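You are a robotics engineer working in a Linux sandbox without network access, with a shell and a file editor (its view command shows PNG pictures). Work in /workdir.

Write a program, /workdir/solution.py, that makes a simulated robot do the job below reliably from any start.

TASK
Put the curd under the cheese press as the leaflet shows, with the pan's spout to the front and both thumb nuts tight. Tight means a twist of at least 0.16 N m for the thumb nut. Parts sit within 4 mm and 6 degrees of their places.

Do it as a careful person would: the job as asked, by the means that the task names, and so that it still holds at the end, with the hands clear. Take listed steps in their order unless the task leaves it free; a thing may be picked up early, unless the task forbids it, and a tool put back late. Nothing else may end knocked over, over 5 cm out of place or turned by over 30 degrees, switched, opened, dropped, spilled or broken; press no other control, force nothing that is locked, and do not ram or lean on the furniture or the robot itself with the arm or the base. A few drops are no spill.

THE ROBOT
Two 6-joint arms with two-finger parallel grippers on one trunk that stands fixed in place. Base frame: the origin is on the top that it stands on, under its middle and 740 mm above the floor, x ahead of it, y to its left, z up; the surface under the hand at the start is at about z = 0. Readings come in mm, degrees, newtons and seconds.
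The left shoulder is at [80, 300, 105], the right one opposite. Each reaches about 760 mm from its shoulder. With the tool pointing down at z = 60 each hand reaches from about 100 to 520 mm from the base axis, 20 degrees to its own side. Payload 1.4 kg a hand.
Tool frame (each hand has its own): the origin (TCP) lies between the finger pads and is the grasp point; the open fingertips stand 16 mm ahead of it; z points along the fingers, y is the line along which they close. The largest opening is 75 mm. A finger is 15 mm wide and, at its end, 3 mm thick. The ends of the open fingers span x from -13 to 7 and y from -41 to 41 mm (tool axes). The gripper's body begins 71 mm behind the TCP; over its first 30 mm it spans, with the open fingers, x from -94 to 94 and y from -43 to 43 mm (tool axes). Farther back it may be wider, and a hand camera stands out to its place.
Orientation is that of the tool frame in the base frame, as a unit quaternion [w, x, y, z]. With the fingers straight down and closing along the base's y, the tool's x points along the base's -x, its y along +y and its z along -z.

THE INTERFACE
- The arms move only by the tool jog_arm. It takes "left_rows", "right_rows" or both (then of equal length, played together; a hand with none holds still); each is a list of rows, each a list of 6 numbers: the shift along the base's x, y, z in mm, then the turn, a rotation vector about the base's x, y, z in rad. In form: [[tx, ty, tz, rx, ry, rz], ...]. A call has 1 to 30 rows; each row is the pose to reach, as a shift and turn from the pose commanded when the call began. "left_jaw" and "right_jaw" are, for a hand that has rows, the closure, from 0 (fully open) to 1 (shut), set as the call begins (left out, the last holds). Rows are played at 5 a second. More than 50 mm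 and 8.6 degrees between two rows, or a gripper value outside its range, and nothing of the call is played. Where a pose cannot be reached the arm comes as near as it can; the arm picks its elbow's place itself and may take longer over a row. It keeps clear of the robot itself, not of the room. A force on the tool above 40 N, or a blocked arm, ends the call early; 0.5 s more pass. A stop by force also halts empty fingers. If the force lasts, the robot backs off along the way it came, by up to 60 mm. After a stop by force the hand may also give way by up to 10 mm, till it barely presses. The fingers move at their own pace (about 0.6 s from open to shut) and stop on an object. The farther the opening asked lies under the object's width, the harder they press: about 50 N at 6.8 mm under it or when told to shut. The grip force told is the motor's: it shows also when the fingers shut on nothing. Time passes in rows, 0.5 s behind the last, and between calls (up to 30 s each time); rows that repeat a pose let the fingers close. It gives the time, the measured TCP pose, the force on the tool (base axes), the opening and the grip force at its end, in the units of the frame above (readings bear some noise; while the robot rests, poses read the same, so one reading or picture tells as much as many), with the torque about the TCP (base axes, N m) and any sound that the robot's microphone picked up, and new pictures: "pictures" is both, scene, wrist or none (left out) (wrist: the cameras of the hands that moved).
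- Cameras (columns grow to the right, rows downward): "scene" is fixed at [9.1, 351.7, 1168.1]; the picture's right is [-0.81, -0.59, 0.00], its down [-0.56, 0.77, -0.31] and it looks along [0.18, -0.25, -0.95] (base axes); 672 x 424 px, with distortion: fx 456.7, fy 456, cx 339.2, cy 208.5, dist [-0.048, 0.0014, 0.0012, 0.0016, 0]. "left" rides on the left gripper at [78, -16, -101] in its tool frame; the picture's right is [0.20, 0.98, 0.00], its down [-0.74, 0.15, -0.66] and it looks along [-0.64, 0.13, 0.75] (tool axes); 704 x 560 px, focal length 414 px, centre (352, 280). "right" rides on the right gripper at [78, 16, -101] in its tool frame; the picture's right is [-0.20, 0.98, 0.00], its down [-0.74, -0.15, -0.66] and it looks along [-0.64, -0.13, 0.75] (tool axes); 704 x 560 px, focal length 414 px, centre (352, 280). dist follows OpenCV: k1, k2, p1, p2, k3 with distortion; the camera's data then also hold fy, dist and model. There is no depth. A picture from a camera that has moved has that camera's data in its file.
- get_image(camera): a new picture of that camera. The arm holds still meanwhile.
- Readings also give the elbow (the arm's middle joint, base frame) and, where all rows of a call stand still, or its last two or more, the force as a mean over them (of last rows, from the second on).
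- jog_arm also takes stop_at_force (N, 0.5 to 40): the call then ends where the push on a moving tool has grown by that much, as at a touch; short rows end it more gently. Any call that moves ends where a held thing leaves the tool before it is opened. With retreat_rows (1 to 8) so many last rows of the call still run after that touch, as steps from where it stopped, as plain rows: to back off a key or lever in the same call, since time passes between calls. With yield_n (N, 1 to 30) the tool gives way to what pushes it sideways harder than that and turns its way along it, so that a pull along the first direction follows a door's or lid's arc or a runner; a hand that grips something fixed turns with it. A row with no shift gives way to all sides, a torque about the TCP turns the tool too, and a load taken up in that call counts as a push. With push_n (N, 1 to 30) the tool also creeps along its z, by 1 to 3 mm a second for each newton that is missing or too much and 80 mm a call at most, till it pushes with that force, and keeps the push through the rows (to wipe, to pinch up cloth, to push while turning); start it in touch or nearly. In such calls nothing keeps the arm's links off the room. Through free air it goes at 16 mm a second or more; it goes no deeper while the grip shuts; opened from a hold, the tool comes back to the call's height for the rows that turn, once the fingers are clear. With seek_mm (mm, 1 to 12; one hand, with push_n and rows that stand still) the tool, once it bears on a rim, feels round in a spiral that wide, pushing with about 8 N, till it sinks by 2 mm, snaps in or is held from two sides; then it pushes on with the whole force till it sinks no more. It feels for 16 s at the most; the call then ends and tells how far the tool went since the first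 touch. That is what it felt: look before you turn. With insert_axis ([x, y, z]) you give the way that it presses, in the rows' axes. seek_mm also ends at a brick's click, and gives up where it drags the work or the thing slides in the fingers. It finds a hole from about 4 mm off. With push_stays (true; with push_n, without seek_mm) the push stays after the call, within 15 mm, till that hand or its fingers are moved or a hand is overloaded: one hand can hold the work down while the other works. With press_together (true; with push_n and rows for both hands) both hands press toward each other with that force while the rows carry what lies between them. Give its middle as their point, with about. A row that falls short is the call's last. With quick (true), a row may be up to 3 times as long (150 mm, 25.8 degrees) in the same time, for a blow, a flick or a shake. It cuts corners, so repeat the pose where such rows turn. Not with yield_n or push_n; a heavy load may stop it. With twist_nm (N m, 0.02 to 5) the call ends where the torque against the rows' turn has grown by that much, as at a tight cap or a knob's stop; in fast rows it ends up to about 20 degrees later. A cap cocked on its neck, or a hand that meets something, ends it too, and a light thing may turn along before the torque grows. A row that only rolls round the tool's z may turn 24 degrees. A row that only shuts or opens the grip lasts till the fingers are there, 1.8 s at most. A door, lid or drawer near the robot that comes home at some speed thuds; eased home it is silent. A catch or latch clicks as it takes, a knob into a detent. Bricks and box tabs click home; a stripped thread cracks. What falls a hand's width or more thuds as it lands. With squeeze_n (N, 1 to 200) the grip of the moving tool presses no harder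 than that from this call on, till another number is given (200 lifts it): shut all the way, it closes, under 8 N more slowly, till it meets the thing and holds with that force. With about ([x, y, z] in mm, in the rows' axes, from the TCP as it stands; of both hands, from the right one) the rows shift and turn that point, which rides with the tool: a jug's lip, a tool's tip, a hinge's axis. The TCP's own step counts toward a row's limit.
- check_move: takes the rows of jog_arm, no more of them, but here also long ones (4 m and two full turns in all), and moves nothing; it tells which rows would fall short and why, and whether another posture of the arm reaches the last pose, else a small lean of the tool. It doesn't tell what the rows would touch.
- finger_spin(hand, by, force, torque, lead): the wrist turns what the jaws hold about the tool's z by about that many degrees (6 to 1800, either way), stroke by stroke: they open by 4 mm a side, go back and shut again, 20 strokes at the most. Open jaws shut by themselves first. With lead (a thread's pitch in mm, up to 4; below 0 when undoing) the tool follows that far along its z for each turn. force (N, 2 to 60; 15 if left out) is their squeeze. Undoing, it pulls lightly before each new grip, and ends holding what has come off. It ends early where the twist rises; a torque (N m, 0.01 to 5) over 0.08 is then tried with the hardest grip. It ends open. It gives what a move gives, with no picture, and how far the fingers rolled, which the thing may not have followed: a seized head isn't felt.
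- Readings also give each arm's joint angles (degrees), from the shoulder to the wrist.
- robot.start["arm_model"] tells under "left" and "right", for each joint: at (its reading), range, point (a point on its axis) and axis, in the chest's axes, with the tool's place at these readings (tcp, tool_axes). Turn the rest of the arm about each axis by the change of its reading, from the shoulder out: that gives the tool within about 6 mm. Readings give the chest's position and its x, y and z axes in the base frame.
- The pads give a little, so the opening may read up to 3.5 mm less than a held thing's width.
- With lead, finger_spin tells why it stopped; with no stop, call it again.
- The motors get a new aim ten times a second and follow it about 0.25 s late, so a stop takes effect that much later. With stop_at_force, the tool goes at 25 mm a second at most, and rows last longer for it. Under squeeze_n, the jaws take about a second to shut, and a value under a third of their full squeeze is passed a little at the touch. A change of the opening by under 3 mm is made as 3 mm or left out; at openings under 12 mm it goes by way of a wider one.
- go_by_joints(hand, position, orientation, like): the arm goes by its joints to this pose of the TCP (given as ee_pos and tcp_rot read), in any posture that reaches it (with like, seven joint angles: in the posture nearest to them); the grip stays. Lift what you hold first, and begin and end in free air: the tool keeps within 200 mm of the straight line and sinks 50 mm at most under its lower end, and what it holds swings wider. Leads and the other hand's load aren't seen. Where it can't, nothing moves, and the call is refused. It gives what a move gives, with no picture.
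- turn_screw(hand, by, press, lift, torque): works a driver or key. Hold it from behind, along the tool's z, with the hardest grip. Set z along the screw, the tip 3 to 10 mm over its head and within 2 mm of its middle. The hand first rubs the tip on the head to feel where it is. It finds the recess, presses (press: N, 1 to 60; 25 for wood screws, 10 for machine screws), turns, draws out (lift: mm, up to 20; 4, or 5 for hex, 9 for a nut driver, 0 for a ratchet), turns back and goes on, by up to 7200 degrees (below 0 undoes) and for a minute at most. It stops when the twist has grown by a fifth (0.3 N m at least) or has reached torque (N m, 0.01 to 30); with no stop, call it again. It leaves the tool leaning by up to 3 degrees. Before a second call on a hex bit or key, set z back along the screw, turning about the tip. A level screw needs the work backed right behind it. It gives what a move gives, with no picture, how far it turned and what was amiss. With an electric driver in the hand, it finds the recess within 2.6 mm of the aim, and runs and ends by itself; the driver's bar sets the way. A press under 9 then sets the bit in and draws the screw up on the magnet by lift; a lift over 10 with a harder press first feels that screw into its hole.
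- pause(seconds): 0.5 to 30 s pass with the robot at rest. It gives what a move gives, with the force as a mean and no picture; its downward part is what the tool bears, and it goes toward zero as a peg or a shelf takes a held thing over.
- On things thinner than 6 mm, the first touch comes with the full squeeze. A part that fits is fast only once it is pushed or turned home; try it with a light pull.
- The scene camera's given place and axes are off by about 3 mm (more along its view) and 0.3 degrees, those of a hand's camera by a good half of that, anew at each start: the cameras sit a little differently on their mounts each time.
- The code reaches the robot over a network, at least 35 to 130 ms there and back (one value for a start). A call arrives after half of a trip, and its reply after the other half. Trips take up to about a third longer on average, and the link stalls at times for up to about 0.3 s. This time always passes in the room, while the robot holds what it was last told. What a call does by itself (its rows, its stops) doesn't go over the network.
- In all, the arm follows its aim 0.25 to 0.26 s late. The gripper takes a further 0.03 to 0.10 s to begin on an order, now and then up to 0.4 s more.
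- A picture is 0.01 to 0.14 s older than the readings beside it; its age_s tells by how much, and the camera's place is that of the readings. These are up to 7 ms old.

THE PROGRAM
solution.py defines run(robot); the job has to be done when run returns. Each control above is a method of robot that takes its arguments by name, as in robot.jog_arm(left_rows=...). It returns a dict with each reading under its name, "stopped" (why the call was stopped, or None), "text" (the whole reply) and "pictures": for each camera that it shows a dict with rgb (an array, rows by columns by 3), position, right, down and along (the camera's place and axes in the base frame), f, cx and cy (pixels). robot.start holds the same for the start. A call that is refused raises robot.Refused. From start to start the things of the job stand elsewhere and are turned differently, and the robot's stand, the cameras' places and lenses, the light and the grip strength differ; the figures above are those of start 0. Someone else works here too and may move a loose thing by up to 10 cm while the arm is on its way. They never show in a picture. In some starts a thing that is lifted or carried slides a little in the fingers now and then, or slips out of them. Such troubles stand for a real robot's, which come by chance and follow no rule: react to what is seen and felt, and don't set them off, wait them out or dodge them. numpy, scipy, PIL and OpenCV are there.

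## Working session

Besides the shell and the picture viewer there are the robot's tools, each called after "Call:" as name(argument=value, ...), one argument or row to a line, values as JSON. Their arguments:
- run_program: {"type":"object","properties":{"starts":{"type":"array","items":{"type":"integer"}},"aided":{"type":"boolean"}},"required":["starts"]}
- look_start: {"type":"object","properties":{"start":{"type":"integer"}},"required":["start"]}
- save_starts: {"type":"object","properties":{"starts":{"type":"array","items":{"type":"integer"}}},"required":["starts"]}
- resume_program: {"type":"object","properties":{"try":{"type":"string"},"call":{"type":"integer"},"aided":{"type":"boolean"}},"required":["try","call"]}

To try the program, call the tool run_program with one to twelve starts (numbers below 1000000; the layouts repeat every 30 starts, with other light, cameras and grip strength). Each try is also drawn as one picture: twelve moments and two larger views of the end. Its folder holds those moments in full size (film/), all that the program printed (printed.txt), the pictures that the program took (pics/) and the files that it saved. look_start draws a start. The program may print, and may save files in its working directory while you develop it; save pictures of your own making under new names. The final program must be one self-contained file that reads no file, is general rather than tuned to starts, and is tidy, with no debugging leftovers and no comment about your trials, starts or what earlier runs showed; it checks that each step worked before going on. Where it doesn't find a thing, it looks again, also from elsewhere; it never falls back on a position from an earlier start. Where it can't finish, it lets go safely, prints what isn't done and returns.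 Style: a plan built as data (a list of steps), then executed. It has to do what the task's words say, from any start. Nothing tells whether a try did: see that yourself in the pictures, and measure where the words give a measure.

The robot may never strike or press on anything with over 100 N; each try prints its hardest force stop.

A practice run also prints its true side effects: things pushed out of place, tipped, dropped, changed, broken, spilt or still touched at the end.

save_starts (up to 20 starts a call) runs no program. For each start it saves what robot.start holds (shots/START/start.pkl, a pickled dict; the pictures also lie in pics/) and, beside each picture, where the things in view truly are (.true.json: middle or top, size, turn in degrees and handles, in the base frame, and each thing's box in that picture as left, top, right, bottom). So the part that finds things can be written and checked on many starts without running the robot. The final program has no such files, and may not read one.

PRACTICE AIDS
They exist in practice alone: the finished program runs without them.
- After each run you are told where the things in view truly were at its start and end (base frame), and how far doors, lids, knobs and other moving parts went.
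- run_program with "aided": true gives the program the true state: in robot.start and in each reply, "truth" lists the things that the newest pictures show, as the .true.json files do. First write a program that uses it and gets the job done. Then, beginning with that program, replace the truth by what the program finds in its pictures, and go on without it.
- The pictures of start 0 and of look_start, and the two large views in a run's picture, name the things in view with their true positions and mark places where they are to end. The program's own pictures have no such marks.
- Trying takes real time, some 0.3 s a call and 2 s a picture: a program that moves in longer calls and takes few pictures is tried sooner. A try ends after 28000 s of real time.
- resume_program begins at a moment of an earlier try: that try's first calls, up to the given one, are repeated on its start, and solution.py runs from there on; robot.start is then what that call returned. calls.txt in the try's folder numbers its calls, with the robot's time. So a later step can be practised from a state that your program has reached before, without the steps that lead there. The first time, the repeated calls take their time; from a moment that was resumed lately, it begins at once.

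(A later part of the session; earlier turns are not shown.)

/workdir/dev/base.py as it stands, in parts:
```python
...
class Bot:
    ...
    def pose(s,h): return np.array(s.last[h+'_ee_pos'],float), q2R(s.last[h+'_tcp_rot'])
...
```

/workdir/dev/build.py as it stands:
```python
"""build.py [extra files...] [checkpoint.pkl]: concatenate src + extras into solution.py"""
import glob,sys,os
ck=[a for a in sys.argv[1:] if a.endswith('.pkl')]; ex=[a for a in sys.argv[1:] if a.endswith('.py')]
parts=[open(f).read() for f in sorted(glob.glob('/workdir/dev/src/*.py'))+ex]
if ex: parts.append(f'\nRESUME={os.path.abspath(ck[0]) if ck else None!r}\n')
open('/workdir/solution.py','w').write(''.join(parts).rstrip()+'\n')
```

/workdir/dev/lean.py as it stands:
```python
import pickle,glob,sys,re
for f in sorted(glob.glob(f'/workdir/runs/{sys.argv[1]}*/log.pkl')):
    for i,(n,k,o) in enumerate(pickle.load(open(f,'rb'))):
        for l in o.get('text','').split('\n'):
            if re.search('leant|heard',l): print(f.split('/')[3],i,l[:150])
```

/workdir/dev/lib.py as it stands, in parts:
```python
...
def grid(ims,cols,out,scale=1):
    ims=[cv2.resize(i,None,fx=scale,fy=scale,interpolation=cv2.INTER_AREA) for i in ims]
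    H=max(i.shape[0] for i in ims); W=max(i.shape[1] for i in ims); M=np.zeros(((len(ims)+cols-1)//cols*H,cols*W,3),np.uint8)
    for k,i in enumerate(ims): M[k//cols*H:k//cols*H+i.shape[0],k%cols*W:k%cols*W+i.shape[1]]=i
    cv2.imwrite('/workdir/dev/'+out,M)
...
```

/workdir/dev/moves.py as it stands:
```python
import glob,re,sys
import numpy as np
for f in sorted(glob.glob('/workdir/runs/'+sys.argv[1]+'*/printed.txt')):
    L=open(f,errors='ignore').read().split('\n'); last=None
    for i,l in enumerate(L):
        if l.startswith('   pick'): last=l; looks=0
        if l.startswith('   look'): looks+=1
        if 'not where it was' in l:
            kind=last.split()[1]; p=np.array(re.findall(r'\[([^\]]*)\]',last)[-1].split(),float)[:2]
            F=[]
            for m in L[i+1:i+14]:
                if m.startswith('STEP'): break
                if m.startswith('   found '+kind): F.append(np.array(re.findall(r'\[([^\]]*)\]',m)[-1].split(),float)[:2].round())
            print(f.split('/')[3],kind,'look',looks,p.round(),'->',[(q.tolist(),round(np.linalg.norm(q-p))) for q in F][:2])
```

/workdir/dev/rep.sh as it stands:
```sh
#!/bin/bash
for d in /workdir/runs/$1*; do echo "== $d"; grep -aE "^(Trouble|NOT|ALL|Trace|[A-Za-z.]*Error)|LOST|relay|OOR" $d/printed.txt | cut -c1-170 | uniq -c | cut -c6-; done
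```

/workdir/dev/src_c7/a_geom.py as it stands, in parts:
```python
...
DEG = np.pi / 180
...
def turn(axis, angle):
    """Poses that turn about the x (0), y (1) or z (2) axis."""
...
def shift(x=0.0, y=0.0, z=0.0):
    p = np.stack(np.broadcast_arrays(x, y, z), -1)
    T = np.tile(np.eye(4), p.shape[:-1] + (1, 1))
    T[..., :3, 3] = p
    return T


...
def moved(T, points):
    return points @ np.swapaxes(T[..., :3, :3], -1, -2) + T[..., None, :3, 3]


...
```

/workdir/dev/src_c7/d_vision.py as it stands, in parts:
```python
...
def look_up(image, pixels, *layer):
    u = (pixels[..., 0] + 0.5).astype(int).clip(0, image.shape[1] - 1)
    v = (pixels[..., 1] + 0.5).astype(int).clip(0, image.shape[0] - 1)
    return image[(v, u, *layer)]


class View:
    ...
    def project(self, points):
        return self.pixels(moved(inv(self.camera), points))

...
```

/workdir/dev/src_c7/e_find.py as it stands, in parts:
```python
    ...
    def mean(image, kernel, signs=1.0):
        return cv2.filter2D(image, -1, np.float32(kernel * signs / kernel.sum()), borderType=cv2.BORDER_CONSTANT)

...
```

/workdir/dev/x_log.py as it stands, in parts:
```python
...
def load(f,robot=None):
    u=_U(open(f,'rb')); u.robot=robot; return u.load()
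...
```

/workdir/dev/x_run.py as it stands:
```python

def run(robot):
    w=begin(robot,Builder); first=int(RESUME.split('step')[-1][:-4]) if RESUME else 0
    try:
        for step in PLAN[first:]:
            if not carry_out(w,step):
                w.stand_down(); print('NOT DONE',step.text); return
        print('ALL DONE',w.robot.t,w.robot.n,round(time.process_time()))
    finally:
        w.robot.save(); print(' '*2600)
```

View /workdir/dev/v.png

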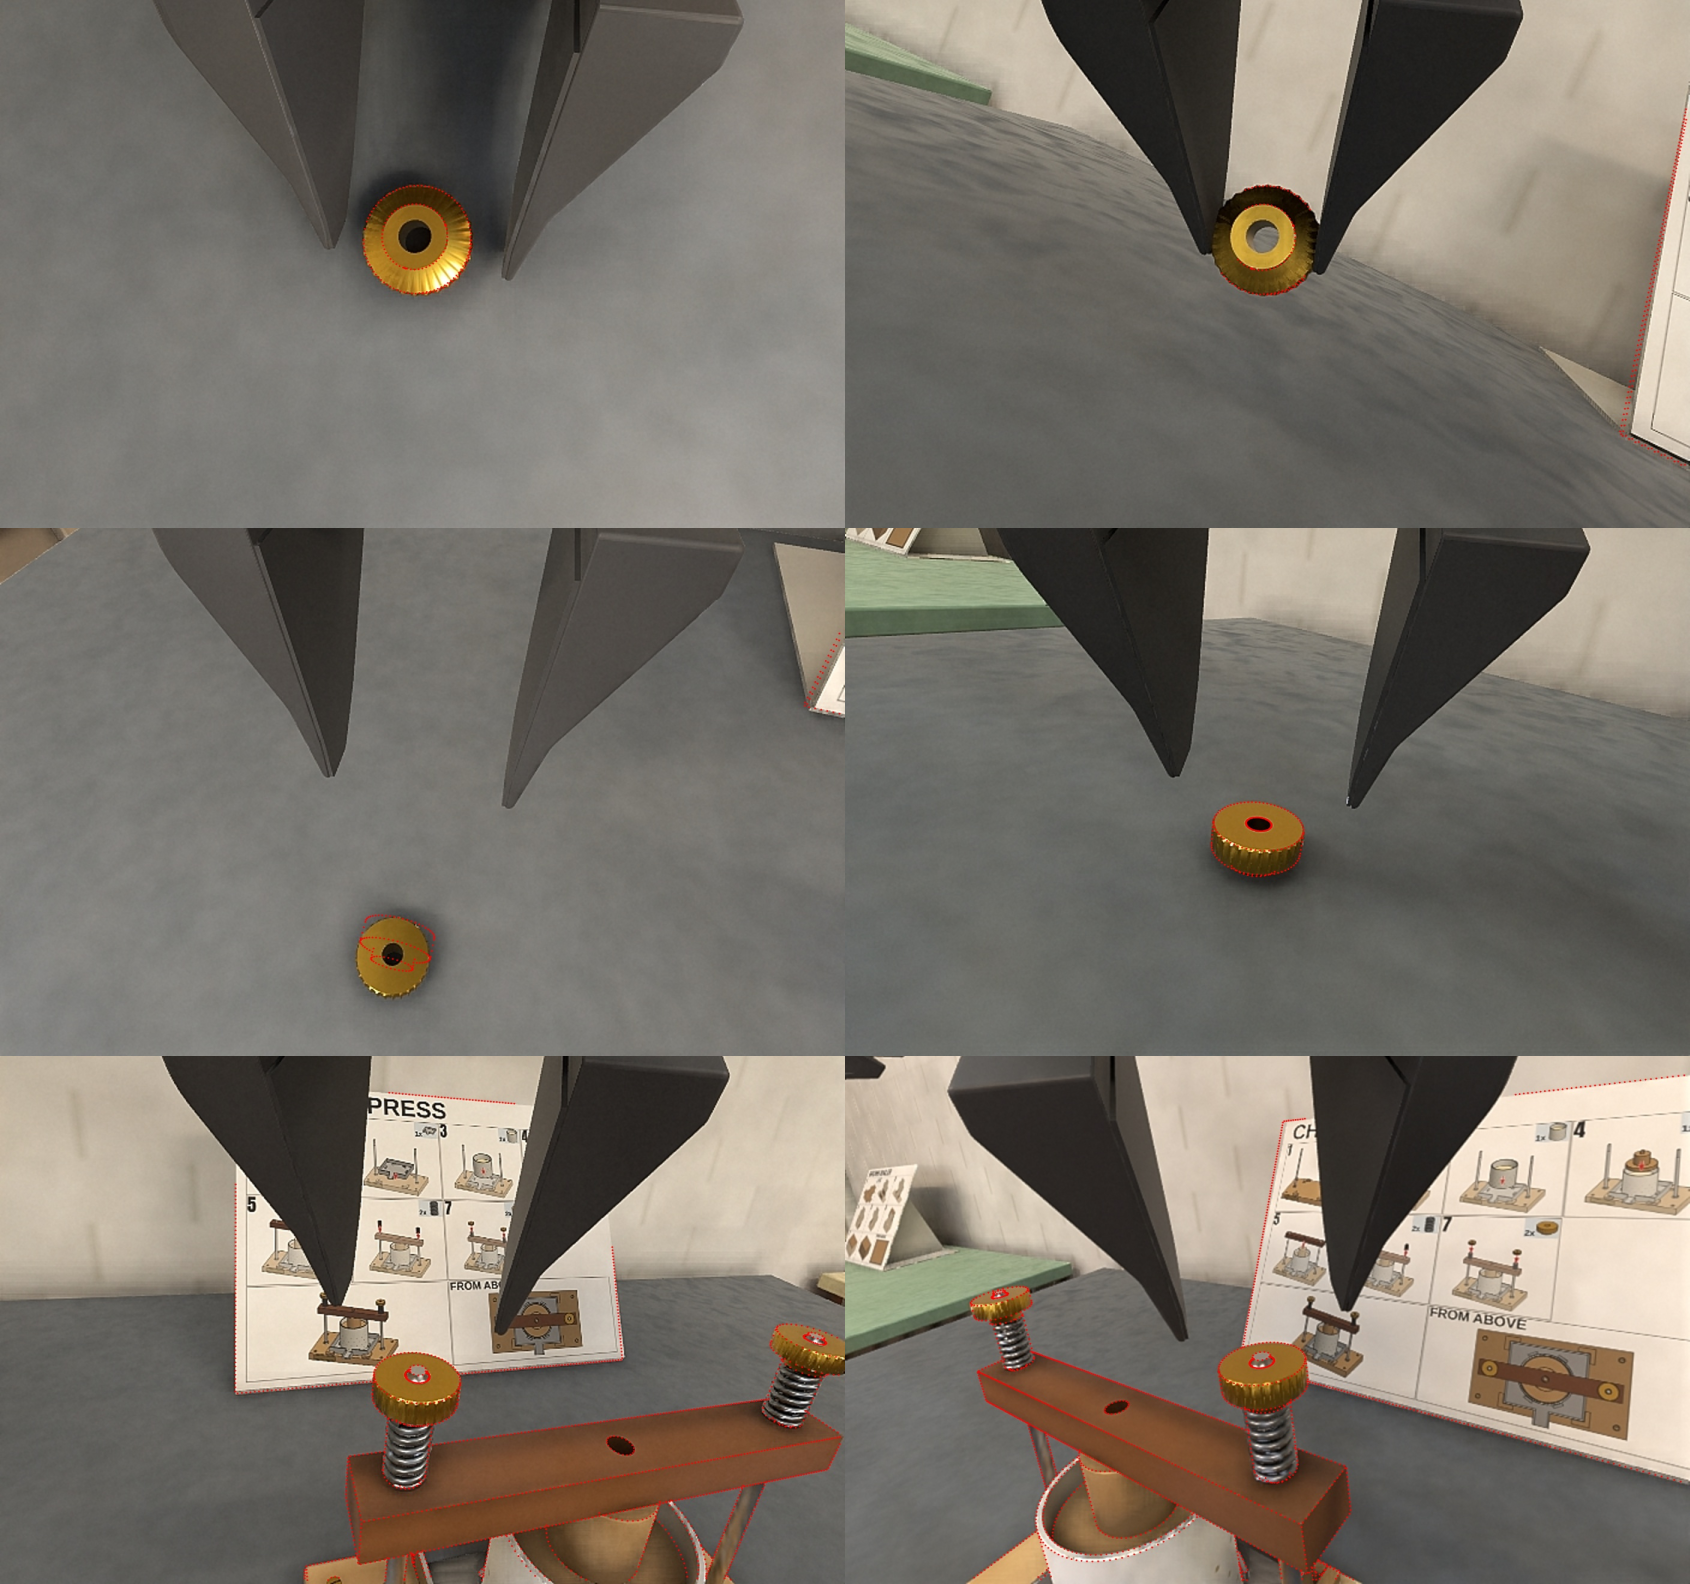

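```bash
cd /workdir/dev; python build.py x_log.py x_run.py; cp -r src src_c8
```

```text
(no output)
```

Call:
run_program(
  starts=[57,58,59,60,61,62],
)

```text
start 57: the program ran to its end; ended at 1312 s after 545 calls; force stops 0; side effects: none; picture: runs/038_start57/film.png
truly, at the start (base frame, mm): whey pan middle [246.0, 232.0, 10.0], turned -66.0 degrees; curd mould middle [453.0, -103.0, 41.0], turned 61.0 degrees; wooden follower middle [226.0, -252.0, 32.0], turned -87.0 degrees; cross bar middle [480.0, 255.0, 10.0], turned 38.0 degrees; coil spring middle [264.0, -353.0, 15.0], turned 177.0 degrees; coil spring middle [288.0, -414.0, 15.0], turned -1.0 degrees; thumb nut middle [237.0, 349.0, 7.0], turned -2.0 degrees; thumb nut middle [414.0, 386.0, 7.0], turned 116.0 degrees; leaflet middle [634.0, -80.0, 133.0], turned -92.0 degrees
truly, at the end (base frame, mm): whey pan middle [283.0, -20.0, 32.0], turned -90.0 degrees; curd mould middle [296.0, -20.0, 67.0], turned 151.0 degrees; wooden follower middle [295.0, -19.0, 113.0], turned -58.0 degrees; cross bar middle [295.0, -19.0, 141.0], turned -90.0 degrees; coil spring middle [295.0, 76.0, 166.0], turned -64.0 degrees; coil spring middle [296.0, -115.0, 166.0], turned 97.0 degrees; thumb nut middle [295.0, 75.0, 189.0], turned -37.0 degrees; thumb nut middle [295.0, -115.0, 189.0], turned 89.0 degrees

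start 58: the program ran to its end; ended at 1360 s after 558 calls; force stops 0; side effects: none; picture: runs/038_start58/film.png
truly, at the start (base frame, mm): whey pan middle [255.0, 241.0, 10.0], turned -71.0 degrees; curd mould middle [353.0, -457.0, 41.0], turned 176.0 degrees; wooden follower middle [287.0, -284.0, 32.0], turned -85.0 degrees; cross bar middle [480.0, 0.0, 10.0], turned -97.0 degrees; coil spring middle [417.0, -283.0, 15.0], turned -7.0 degrees; coil spring middle [220.0, -449.0, 15.0], turned 91.0 degrees; thumb nut middle [403.0, 290.0, 7.0], turned 74.0 degrees; thumb nut middle [421.0, 234.0, 7.0], turned 73.0 degrees; leaflet middle [645.0, -145.0, 133.0], turned -93.0 degrees
truly, at the end (base frame, mm): whey pan middle [281.0, -20.0, 32.0], turned -90.0 degrees; curd mould middle [294.0, -21.0, 67.0], turned -79.0 degrees; wooden follower middle [294.0, -20.0, 113.0], turned -10.0 degrees; cross bar middle [294.0, -19.0, 141.0], turned -90.0 degrees; coil spring middle [295.0, -115.0, 166.0], turned 54.0 degrees; coil spring middle [295.0, 74.0, 166.0], turned -120.0 degrees; thumb nut middle [295.0, -115.0, 189.0], turned 62.0 degrees; thumb nut middle [295.0, 75.0, 189.0], turned 25.0 degrees

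start 59: the program ran to its end; ended at 1236 s after 515 calls; force stops 0; side effects: none; picture: runs/038_start59/film.png
truly, at the start (base frame, mm): whey pan middle [253.0, 184.0, 10.0], turned 1.0 degrees; curd mould middle [177.0, -254.0, 41.0], turned -16.0 degrees; wooden follower middle [260.0, -441.0, 32.0], turned -66.0 degrees; cross bar middle [433.0, 214.0, 10.0], turned 79.0 degrees; coil spring middle [328.0, -234.0, 15.0], turned -37.0 degrees; coil spring middle [447.0, -117.0, 15.0], turned -102.0 degrees; thumb nut middle [280.0, 375.0, 7.0], turned 86.0 degrees; thumb nut middle [389.0, 368.0, 7.0], turned 112.0 degrees; leaflet middle [656.0, -56.0, 133.0], turned -89.0 degrees
truly, at the end (base frame, mm): whey pan middle [283.0, -19.0, 32.0], turned -90.0 degrees; curd mould middle [295.0, -20.0, 67.0], turned -61.0 degrees; wooden follower middle [295.0, -19.0, 113.0], turned -21.0 degrees; cross bar middle [296.0, -20.0, 141.0], turned 90.0 degrees; coil spring middle [295.0, -114.0, 166.0], turned -6.0 degrees; coil spring middle [295.0, 76.0, 166.0], turned -73.0 degrees; thumb nut middle [295.0, 75.0, 189.0], turned 68.0 degrees; thumb nut middle [295.0, -115.0, 189.0], turned 88.0 degrees

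start 60: the program ran to its end; ended at 1385 s after 578 calls; force stops 0; side effects: none; picture: runs/038_start60/film.png
truly, at the start (base frame, mm): whey pan middle [357.0, 241.0, 10.0], turned -58.0 degrees; curd mould middle [451.0, -131.0, 41.0], turned -114.0 degrees; wooden follower middle [467.0, -289.0, 32.0], turned 40.0 degrees; cross bar middle [406.0, 459.0, 10.0], turned 156.0 degrees; coil spring middle [155.0, -105.0, 15.0], turned -171.0 degrees; coil spring middle [262.0, -212.0, 15.0], turned -6.0 degrees; thumb nut middle [213.0, 364.0, 7.0], turned 73.0 degrees; thumb nut middle [338.0, 365.0, 7.0], turned 90.0 degrees; leaflet middle [642.0, 8.0, 133.0], turned -87.0 degrees
truly, at the end (base frame, mm): whey pan middle [281.0, -19.0, 32.0], turned -90.0 degrees; curd mould middle [293.0, -19.0, 67.0], turned -67.0 degrees; wooden follower middle [294.0, -20.0, 113.0], turned 57.0 degrees; cross bar middle [294.0, -20.0, 141.0], turned 90.0 degrees; coil spring middle [295.0, -115.0, 166.0], turned -173.0 degrees; coil spring middle [295.0, 75.0, 166.0], turned -32.0 degrees; thumb nut middle [295.0, 75.0, 189.0], turned 25.0 degrees; thumb nut middle [295.0, -115.0, 189.0], turned 48.0 degrees

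start 61: the program ran to its end; ended at 1270 s after 517 calls; force stops 0; side effects: none; picture: runs/038_start61/film.png
truly, at the start (base frame, mm): whey pan middle [288.0, 235.0, 10.0], turned -159.0 degrees; curd mould middle [460.0, -66.0, 41.0], turned -126.0 degrees; wooden follower middle [375.0, -236.0, 32.0], turned 63.0 degrees; cross bar middle [525.0, 180.0, 10.0], turned -3.0 degrees; coil spring middle [476.0, -423.0, 15.0], turned 23.0 degrees; coil spring middle [144.0, -239.0, 15.0], turned 102.0 degrees; thumb nut middle [188.0, 388.0, 7.0], turned 61.0 degrees; thumb nut middle [405.0, 332.0, 7.0], turned 85.0 degrees; leaflet middle [655.0, -145.0, 133.0], turned -88.0 degrees
truly, at the end (base frame, mm): whey pan middle [281.0, -21.0, 32.0], turned -90.0 degrees; curd mould middle [294.0, -21.0, 67.0], turned -153.0 degrees; wooden follower middle [294.0, -20.0, 113.0], turned 123.0 degrees; cross bar middle [295.0, -20.0, 141.0], turned -90.0 degrees; coil spring middle [295.0, -114.0, 166.0], turned 98.0 degrees; coil spring middle [294.0, 76.0, 166.0], turned 102.0 degrees; thumb nut middle [295.0, 75.0, 189.0], turned -2.0 degrees; thumb nut middle [295.0, -115.0, 189.0], turned 72.0 degrees

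start 62: the program ran to its end; ended at 1386 s after 581 calls; force stops 0; side effects: none; picture: runs/038_start62/film.png
truly, at the start (base frame, mm): whey pan middle [284.0, 178.0, 10.0], turned 3.0 degrees; curd mould middle [249.0, -252.0, 41.0], turned 0.0 degrees; wooden follower middle [459.0, -58.0, 32.0], turned -162.0 degrees; cross bar middle [373.0, 300.0, 10.0], turned 7.0 degrees; coil spring middle [341.0, -240.0, 15.0], turned 141.0 degrees; coil spring middle [368.0, -308.0, 15.0], turned -15.0 degrees; thumb nut middle [192.0, 365.0, 7.0], turned 111.0 degrees; thumb nut middle [255.0, 411.0, 7.0], turned 86.0 degrees; leaflet middle [632.0, -179.0, 133.0], turned -88.0 degrees
truly, at the end (base frame, mm): whey pan middle [281.0, -19.0, 32.0], turned -90.0 degrees; curd mould middle [293.0, -20.0, 67.0], turned 76.0 degrees; wooden follower middle [294.0, -21.0, 113.0], turned -131.0 degrees; cross bar middle [294.0, -20.0, 141.0], turned -90.0 degrees; coil spring middle [295.0, -115.0, 166.0], turned -173.0 degrees; coil spring middle [294.0, 75.0, 166.0], turned 60.0 degrees; thumb nut middle [295.0, 75.0, 189.0], turned 56.0 degrees; thumb nut middle [295.0, -115.0, 189.0], turned 14.0 degrees; leaflet middle [632.0, -179.0, 133.0], turned -88.0 degrees
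```

```bash
cd /workdir/dev; ./rep.sh 038; python lean.py 038; python moves.py 038; grep -ah "twists" ../runs/038*/printed.txt | awk '{print $NF}' | tr '\n' ' '; echo; grep -ac "wiggled" ../runs/038*/printed.txt
```

```text
== /workdir/runs/038_start57
 1 ALL DONE 1312 545 118
== /workdir/runs/038_start58
 1    LOST [445.18 195.1   79.34  -0.08] time: 680.7 329
 1 Trouble while trying to start the right thumb nut: the nut has slipped out of the fingers.
 1 ALL DONE 1360 558 122
== /workdir/runs/038_start59
 1 ALL DONE 1236 515 112
== /workdir/runs/038_start60
 1 Trouble while trying to set the pan on the base, its spout to the front: the pan is not where it was.
 1    LOST [ 469.23 -291.04   30.09   -0.  ] time: 378.1 177
 1 Trouble while trying to lay the follower on the curd: the follower has slipped out of the fingers.
 1 ALL DONE 1385 578 146
== /workdir/runs/038_start61
 1    relay -5.0 0.47 [ 184.51 -241.45    0.      0.1 ]
 1 ALL DONE 1270 517 104
== /workdir/runs/038_start62
 1 Trouble while trying to put the left spring on: the spring is not where it was.
 1 ALL DONE 1386 581 129
038_start60 pan look 2 [370. 248.] -> [([445.0, 196.0], 91)]
038_start62 spring look 2 [ 396. -311.] -> [([371.0, -306.0], 25)]
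[0.47] 0.46] [0.52] [0.52] 0.45] [0.63] 0.48] 0.49] 0.38] 0.41] 0.46] ] 0.46] 0.55] 0.49] 0.53] 0.45] 0.38] 
../runs/038_start57/printed.txt:8
../runs/038_start58/printed.txt:4
../runs/038_start59/printed.txt:3
../runs/038_start60/printed.txt:3
../runs/038_start61/printed.txt:3
../runs/038_start62/printed.txt:7
```

View /workdir/runs/038_start62/film.png

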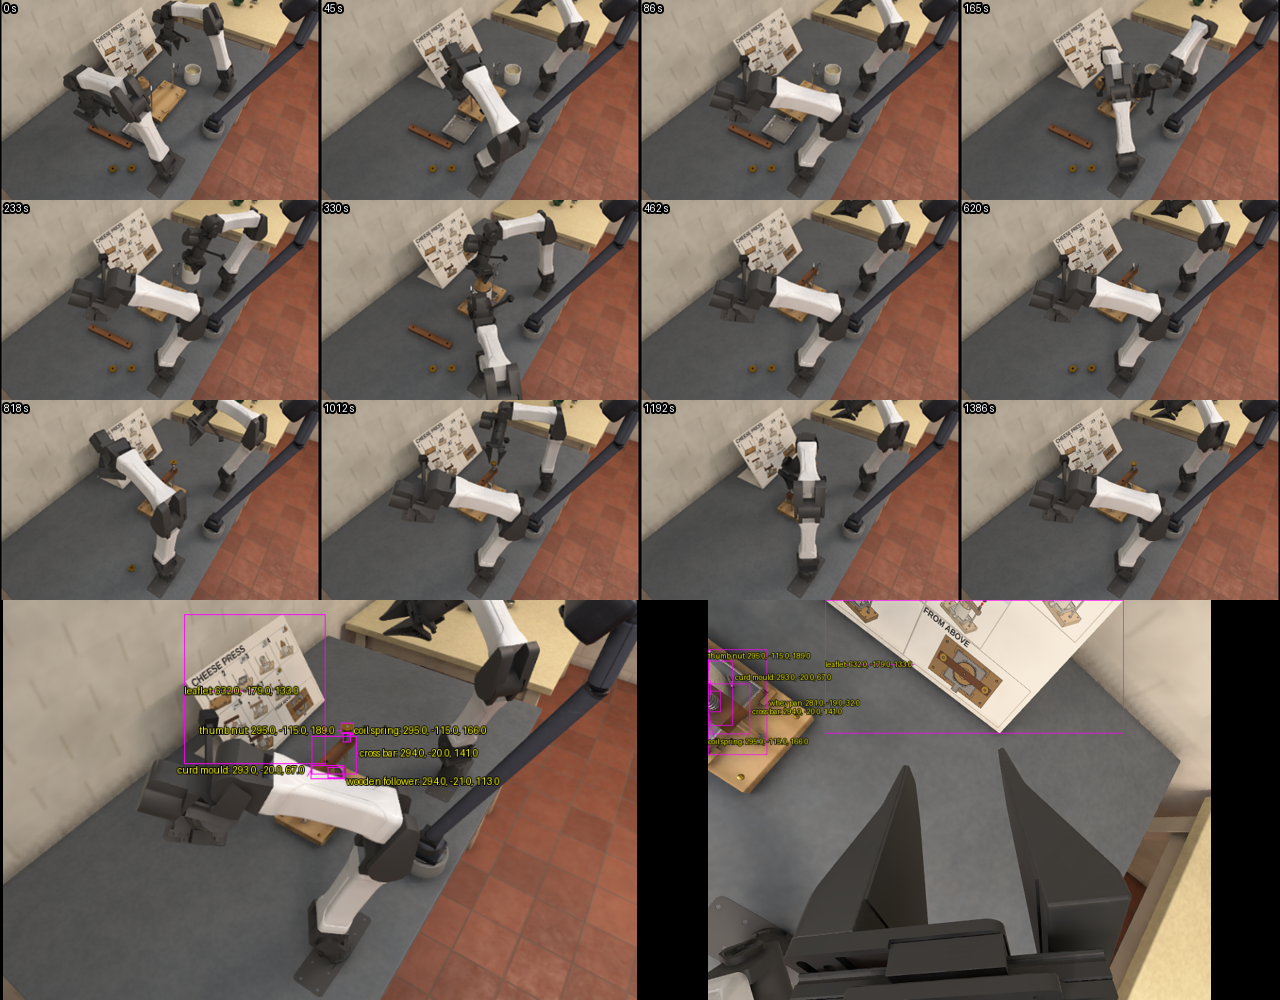

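Call:
look_start(
  start=13,
)

```text
time: 0.0
left_ee_pos: [395.4, 296.8, 118.2]
left_tcp_rot: [-0.015, -0.002, 1.0, -0.002]
left_ft_force: [-0.7, 0.1, -0.1]
left_wrist_torque: [0.0, 0.0, 0.01]
left_opening: 75.0
left_grip_force: 0.1
left_joint angles: [0.3, 25.8, 0.0, 74.8, 81.2, 89.8, 0.5]
left_elbow: [194.9, 299.0, 343.0]
right_ee_pos: [397.4, -296.8, 122.8]
right_tcp_rot: [-0.012, 0.001, 1.0, 0.002]
right_ft_force: [-0.6, 0.0, 0.5]
right_wrist_torque: [-0.01, 0.01, -0.01]
right_opening: 75.0
right_grip_force: 0.0
right_joint angles: [0.4, 26.0, 0.0, 73.3, 82.1, 89.8, 0.5]
right_elbow: [196.3, -299.0, 342.0]
chest position: [-0.1, 0.1, 105.0]
chest axes: [[1.0, 0.0, 0.0], [0.0, 1.0, 0.0], [0.0, 0.0, 1.0]]
pictures: runs/039_start13/pics/000_scene.png, runs/039_start13/pics/000_right.png, runs/039_start13/pics/000_left.png
```

```bash
cd /workdir/dev; cat > t77.py <<'E'
from lib import *
ims=[]; seen=set()
for d in sorted(glob.glob('/workdir/runs/03[3568]*')):
    s=int(d.split('start')[1])%30
    if s in seen: continue
    seen.add(s); best=(0,None)
    for f in sorted(glob.glob(d+'/views*end.pkl'))[-8:]:
        w,V=load(f); L=w.things[1]; B=L.pose@shift(-96,0,0)@turn(1,28*DEG)
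        u,v=np.meshgrid(np.linspace(210,-210,560),np.linspace(110,0,147)); P=moved(B,np.dstack([0*u,u,v]).reshape(-1,3))
        for vw in V:
            px=vw.project(P); ok=look_up(vw.free,px).reshape(u.shape); sc=ok[:,280:].mean()+0.3*ok.mean()
            if sc>best[0]: best=(sc,cv2.remap(vw.rgb,px.reshape(147,560,2).astype(np.float32),None,cv2.INTER_CUBIC)[...,::-1].copy())
    cv2.putText(best[1],str(s),(5,25),0,.8,(0,0,255),2); ims.append(best[1])
grid(ims,4,'v.png',.9)
E
python t77.py
```

```text
Traceback (most recent call last):
  File "/workdir/dev/t77.py", line 14, in <module>
    grid(ims,4,'v.png',.9)
    ~~~~^^^^^^^^^^^^^^^^^^
  File "/workdir/dev/lib.py", line 37, in grid
    ims=[cv2.resize(i,None,fx=scale,fy=scale,interpolation=cv2.INTER_AREA) for i in ims]
         ~~~~~~~~~~^^^^^^^^^^^^^^^^^^^^^^^^^^^^^^^^^^^^^^^^^^^^^^^^^^^^^^^
cv2.error: OpenCV(4.12.0) /io/opencv/modules/imgproc/src/resize.cpp:4208: error: (-215:Assertion failed) !ssize.empty() in function 'resize'
```

View /workdir/dev/v.png

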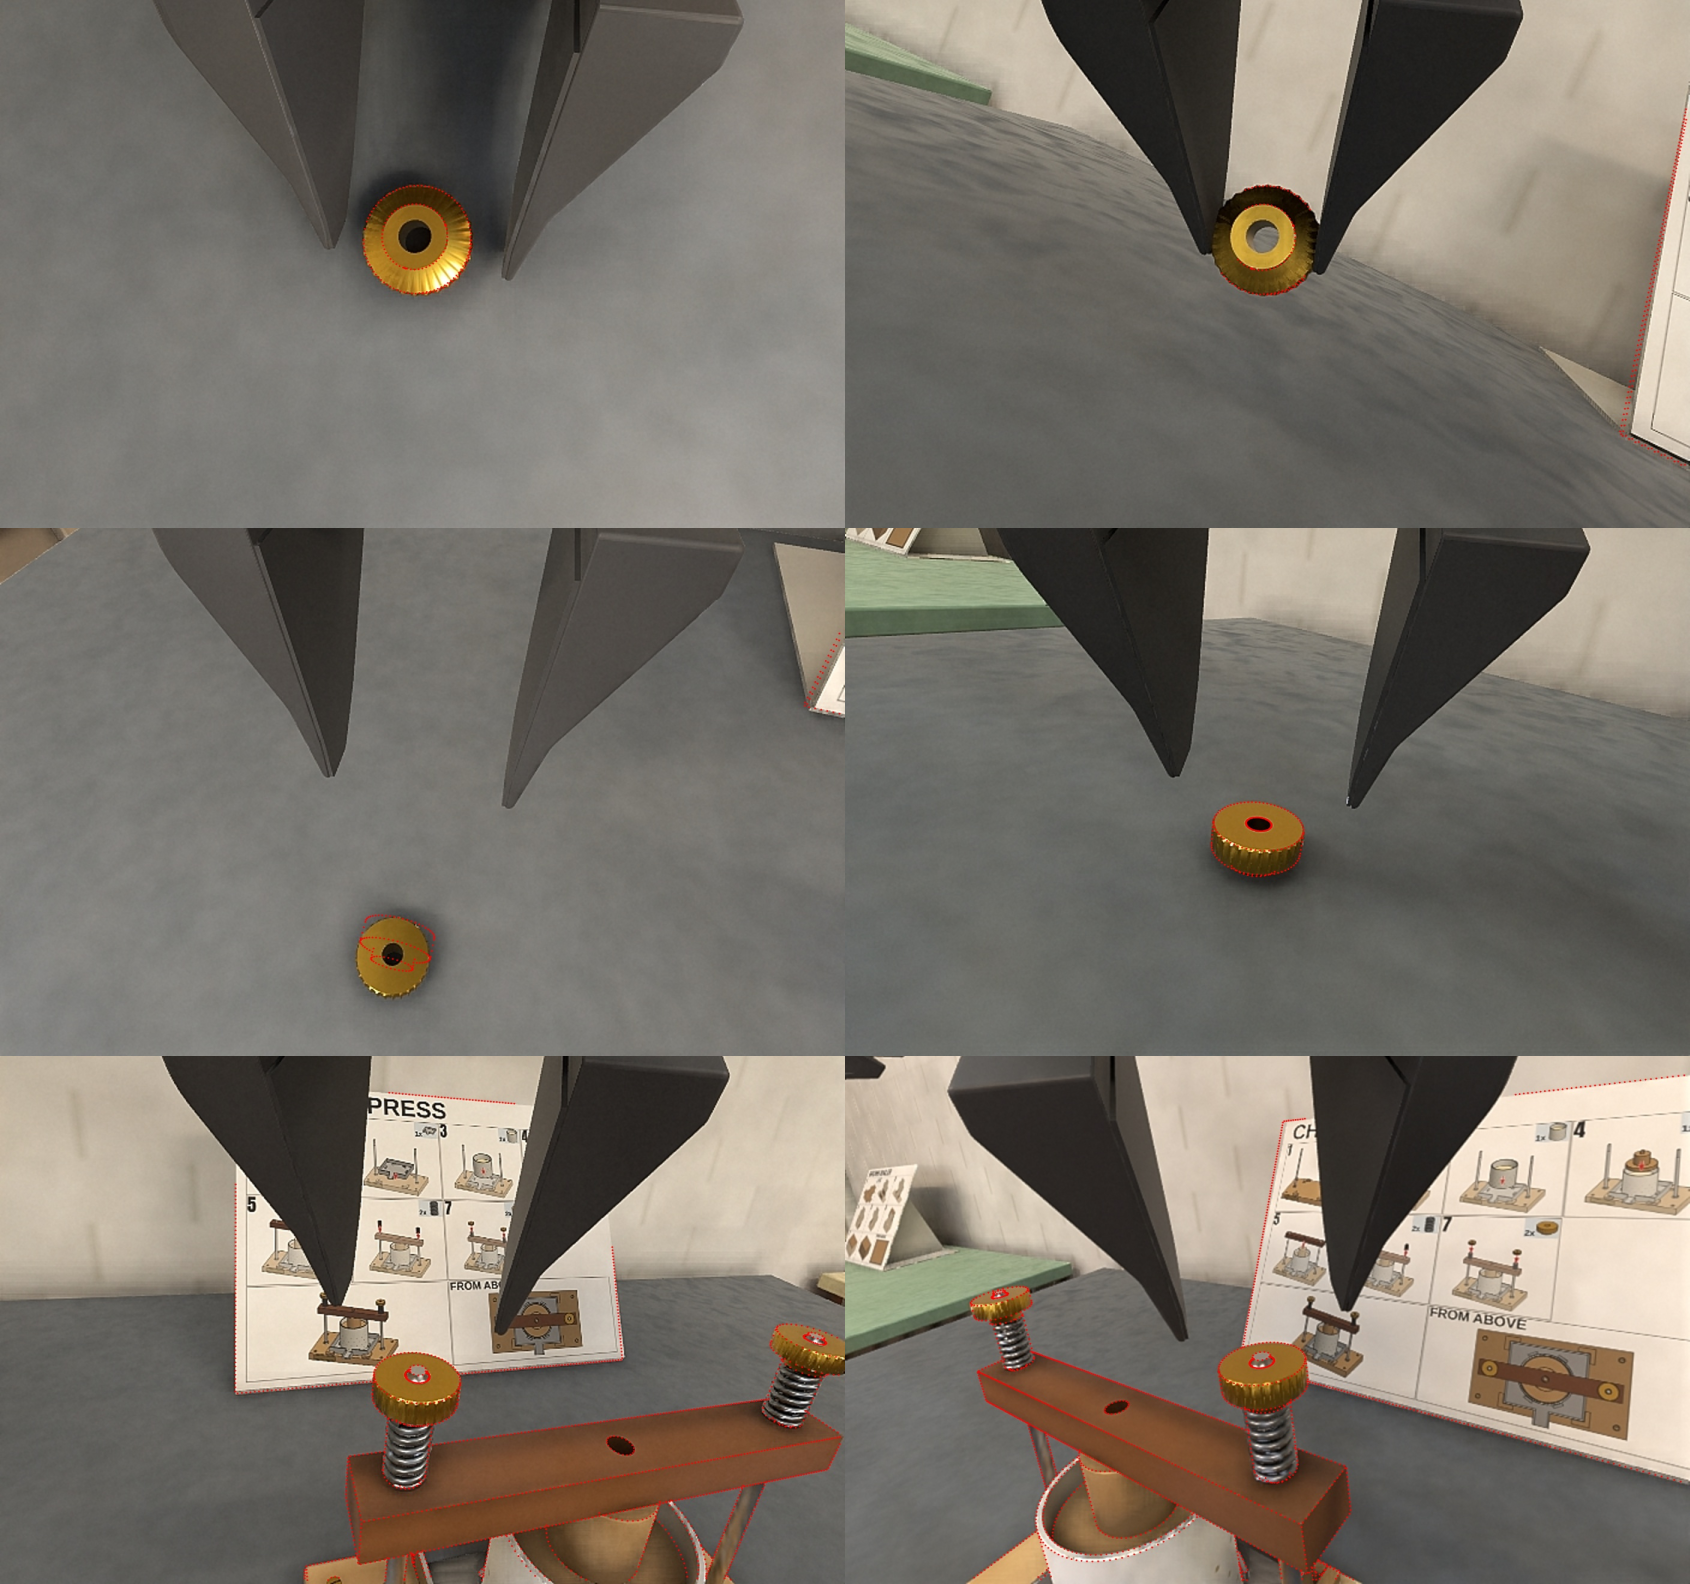

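```bash
cd /workdir/dev; sed -i 's/    cv2.putText(best\[1\]/    if best[1] is None: seen.discard(s); continue\n    cv2.putText(best[1]/' t77.py; python t77.py && echo ok
```

```text
ok
```

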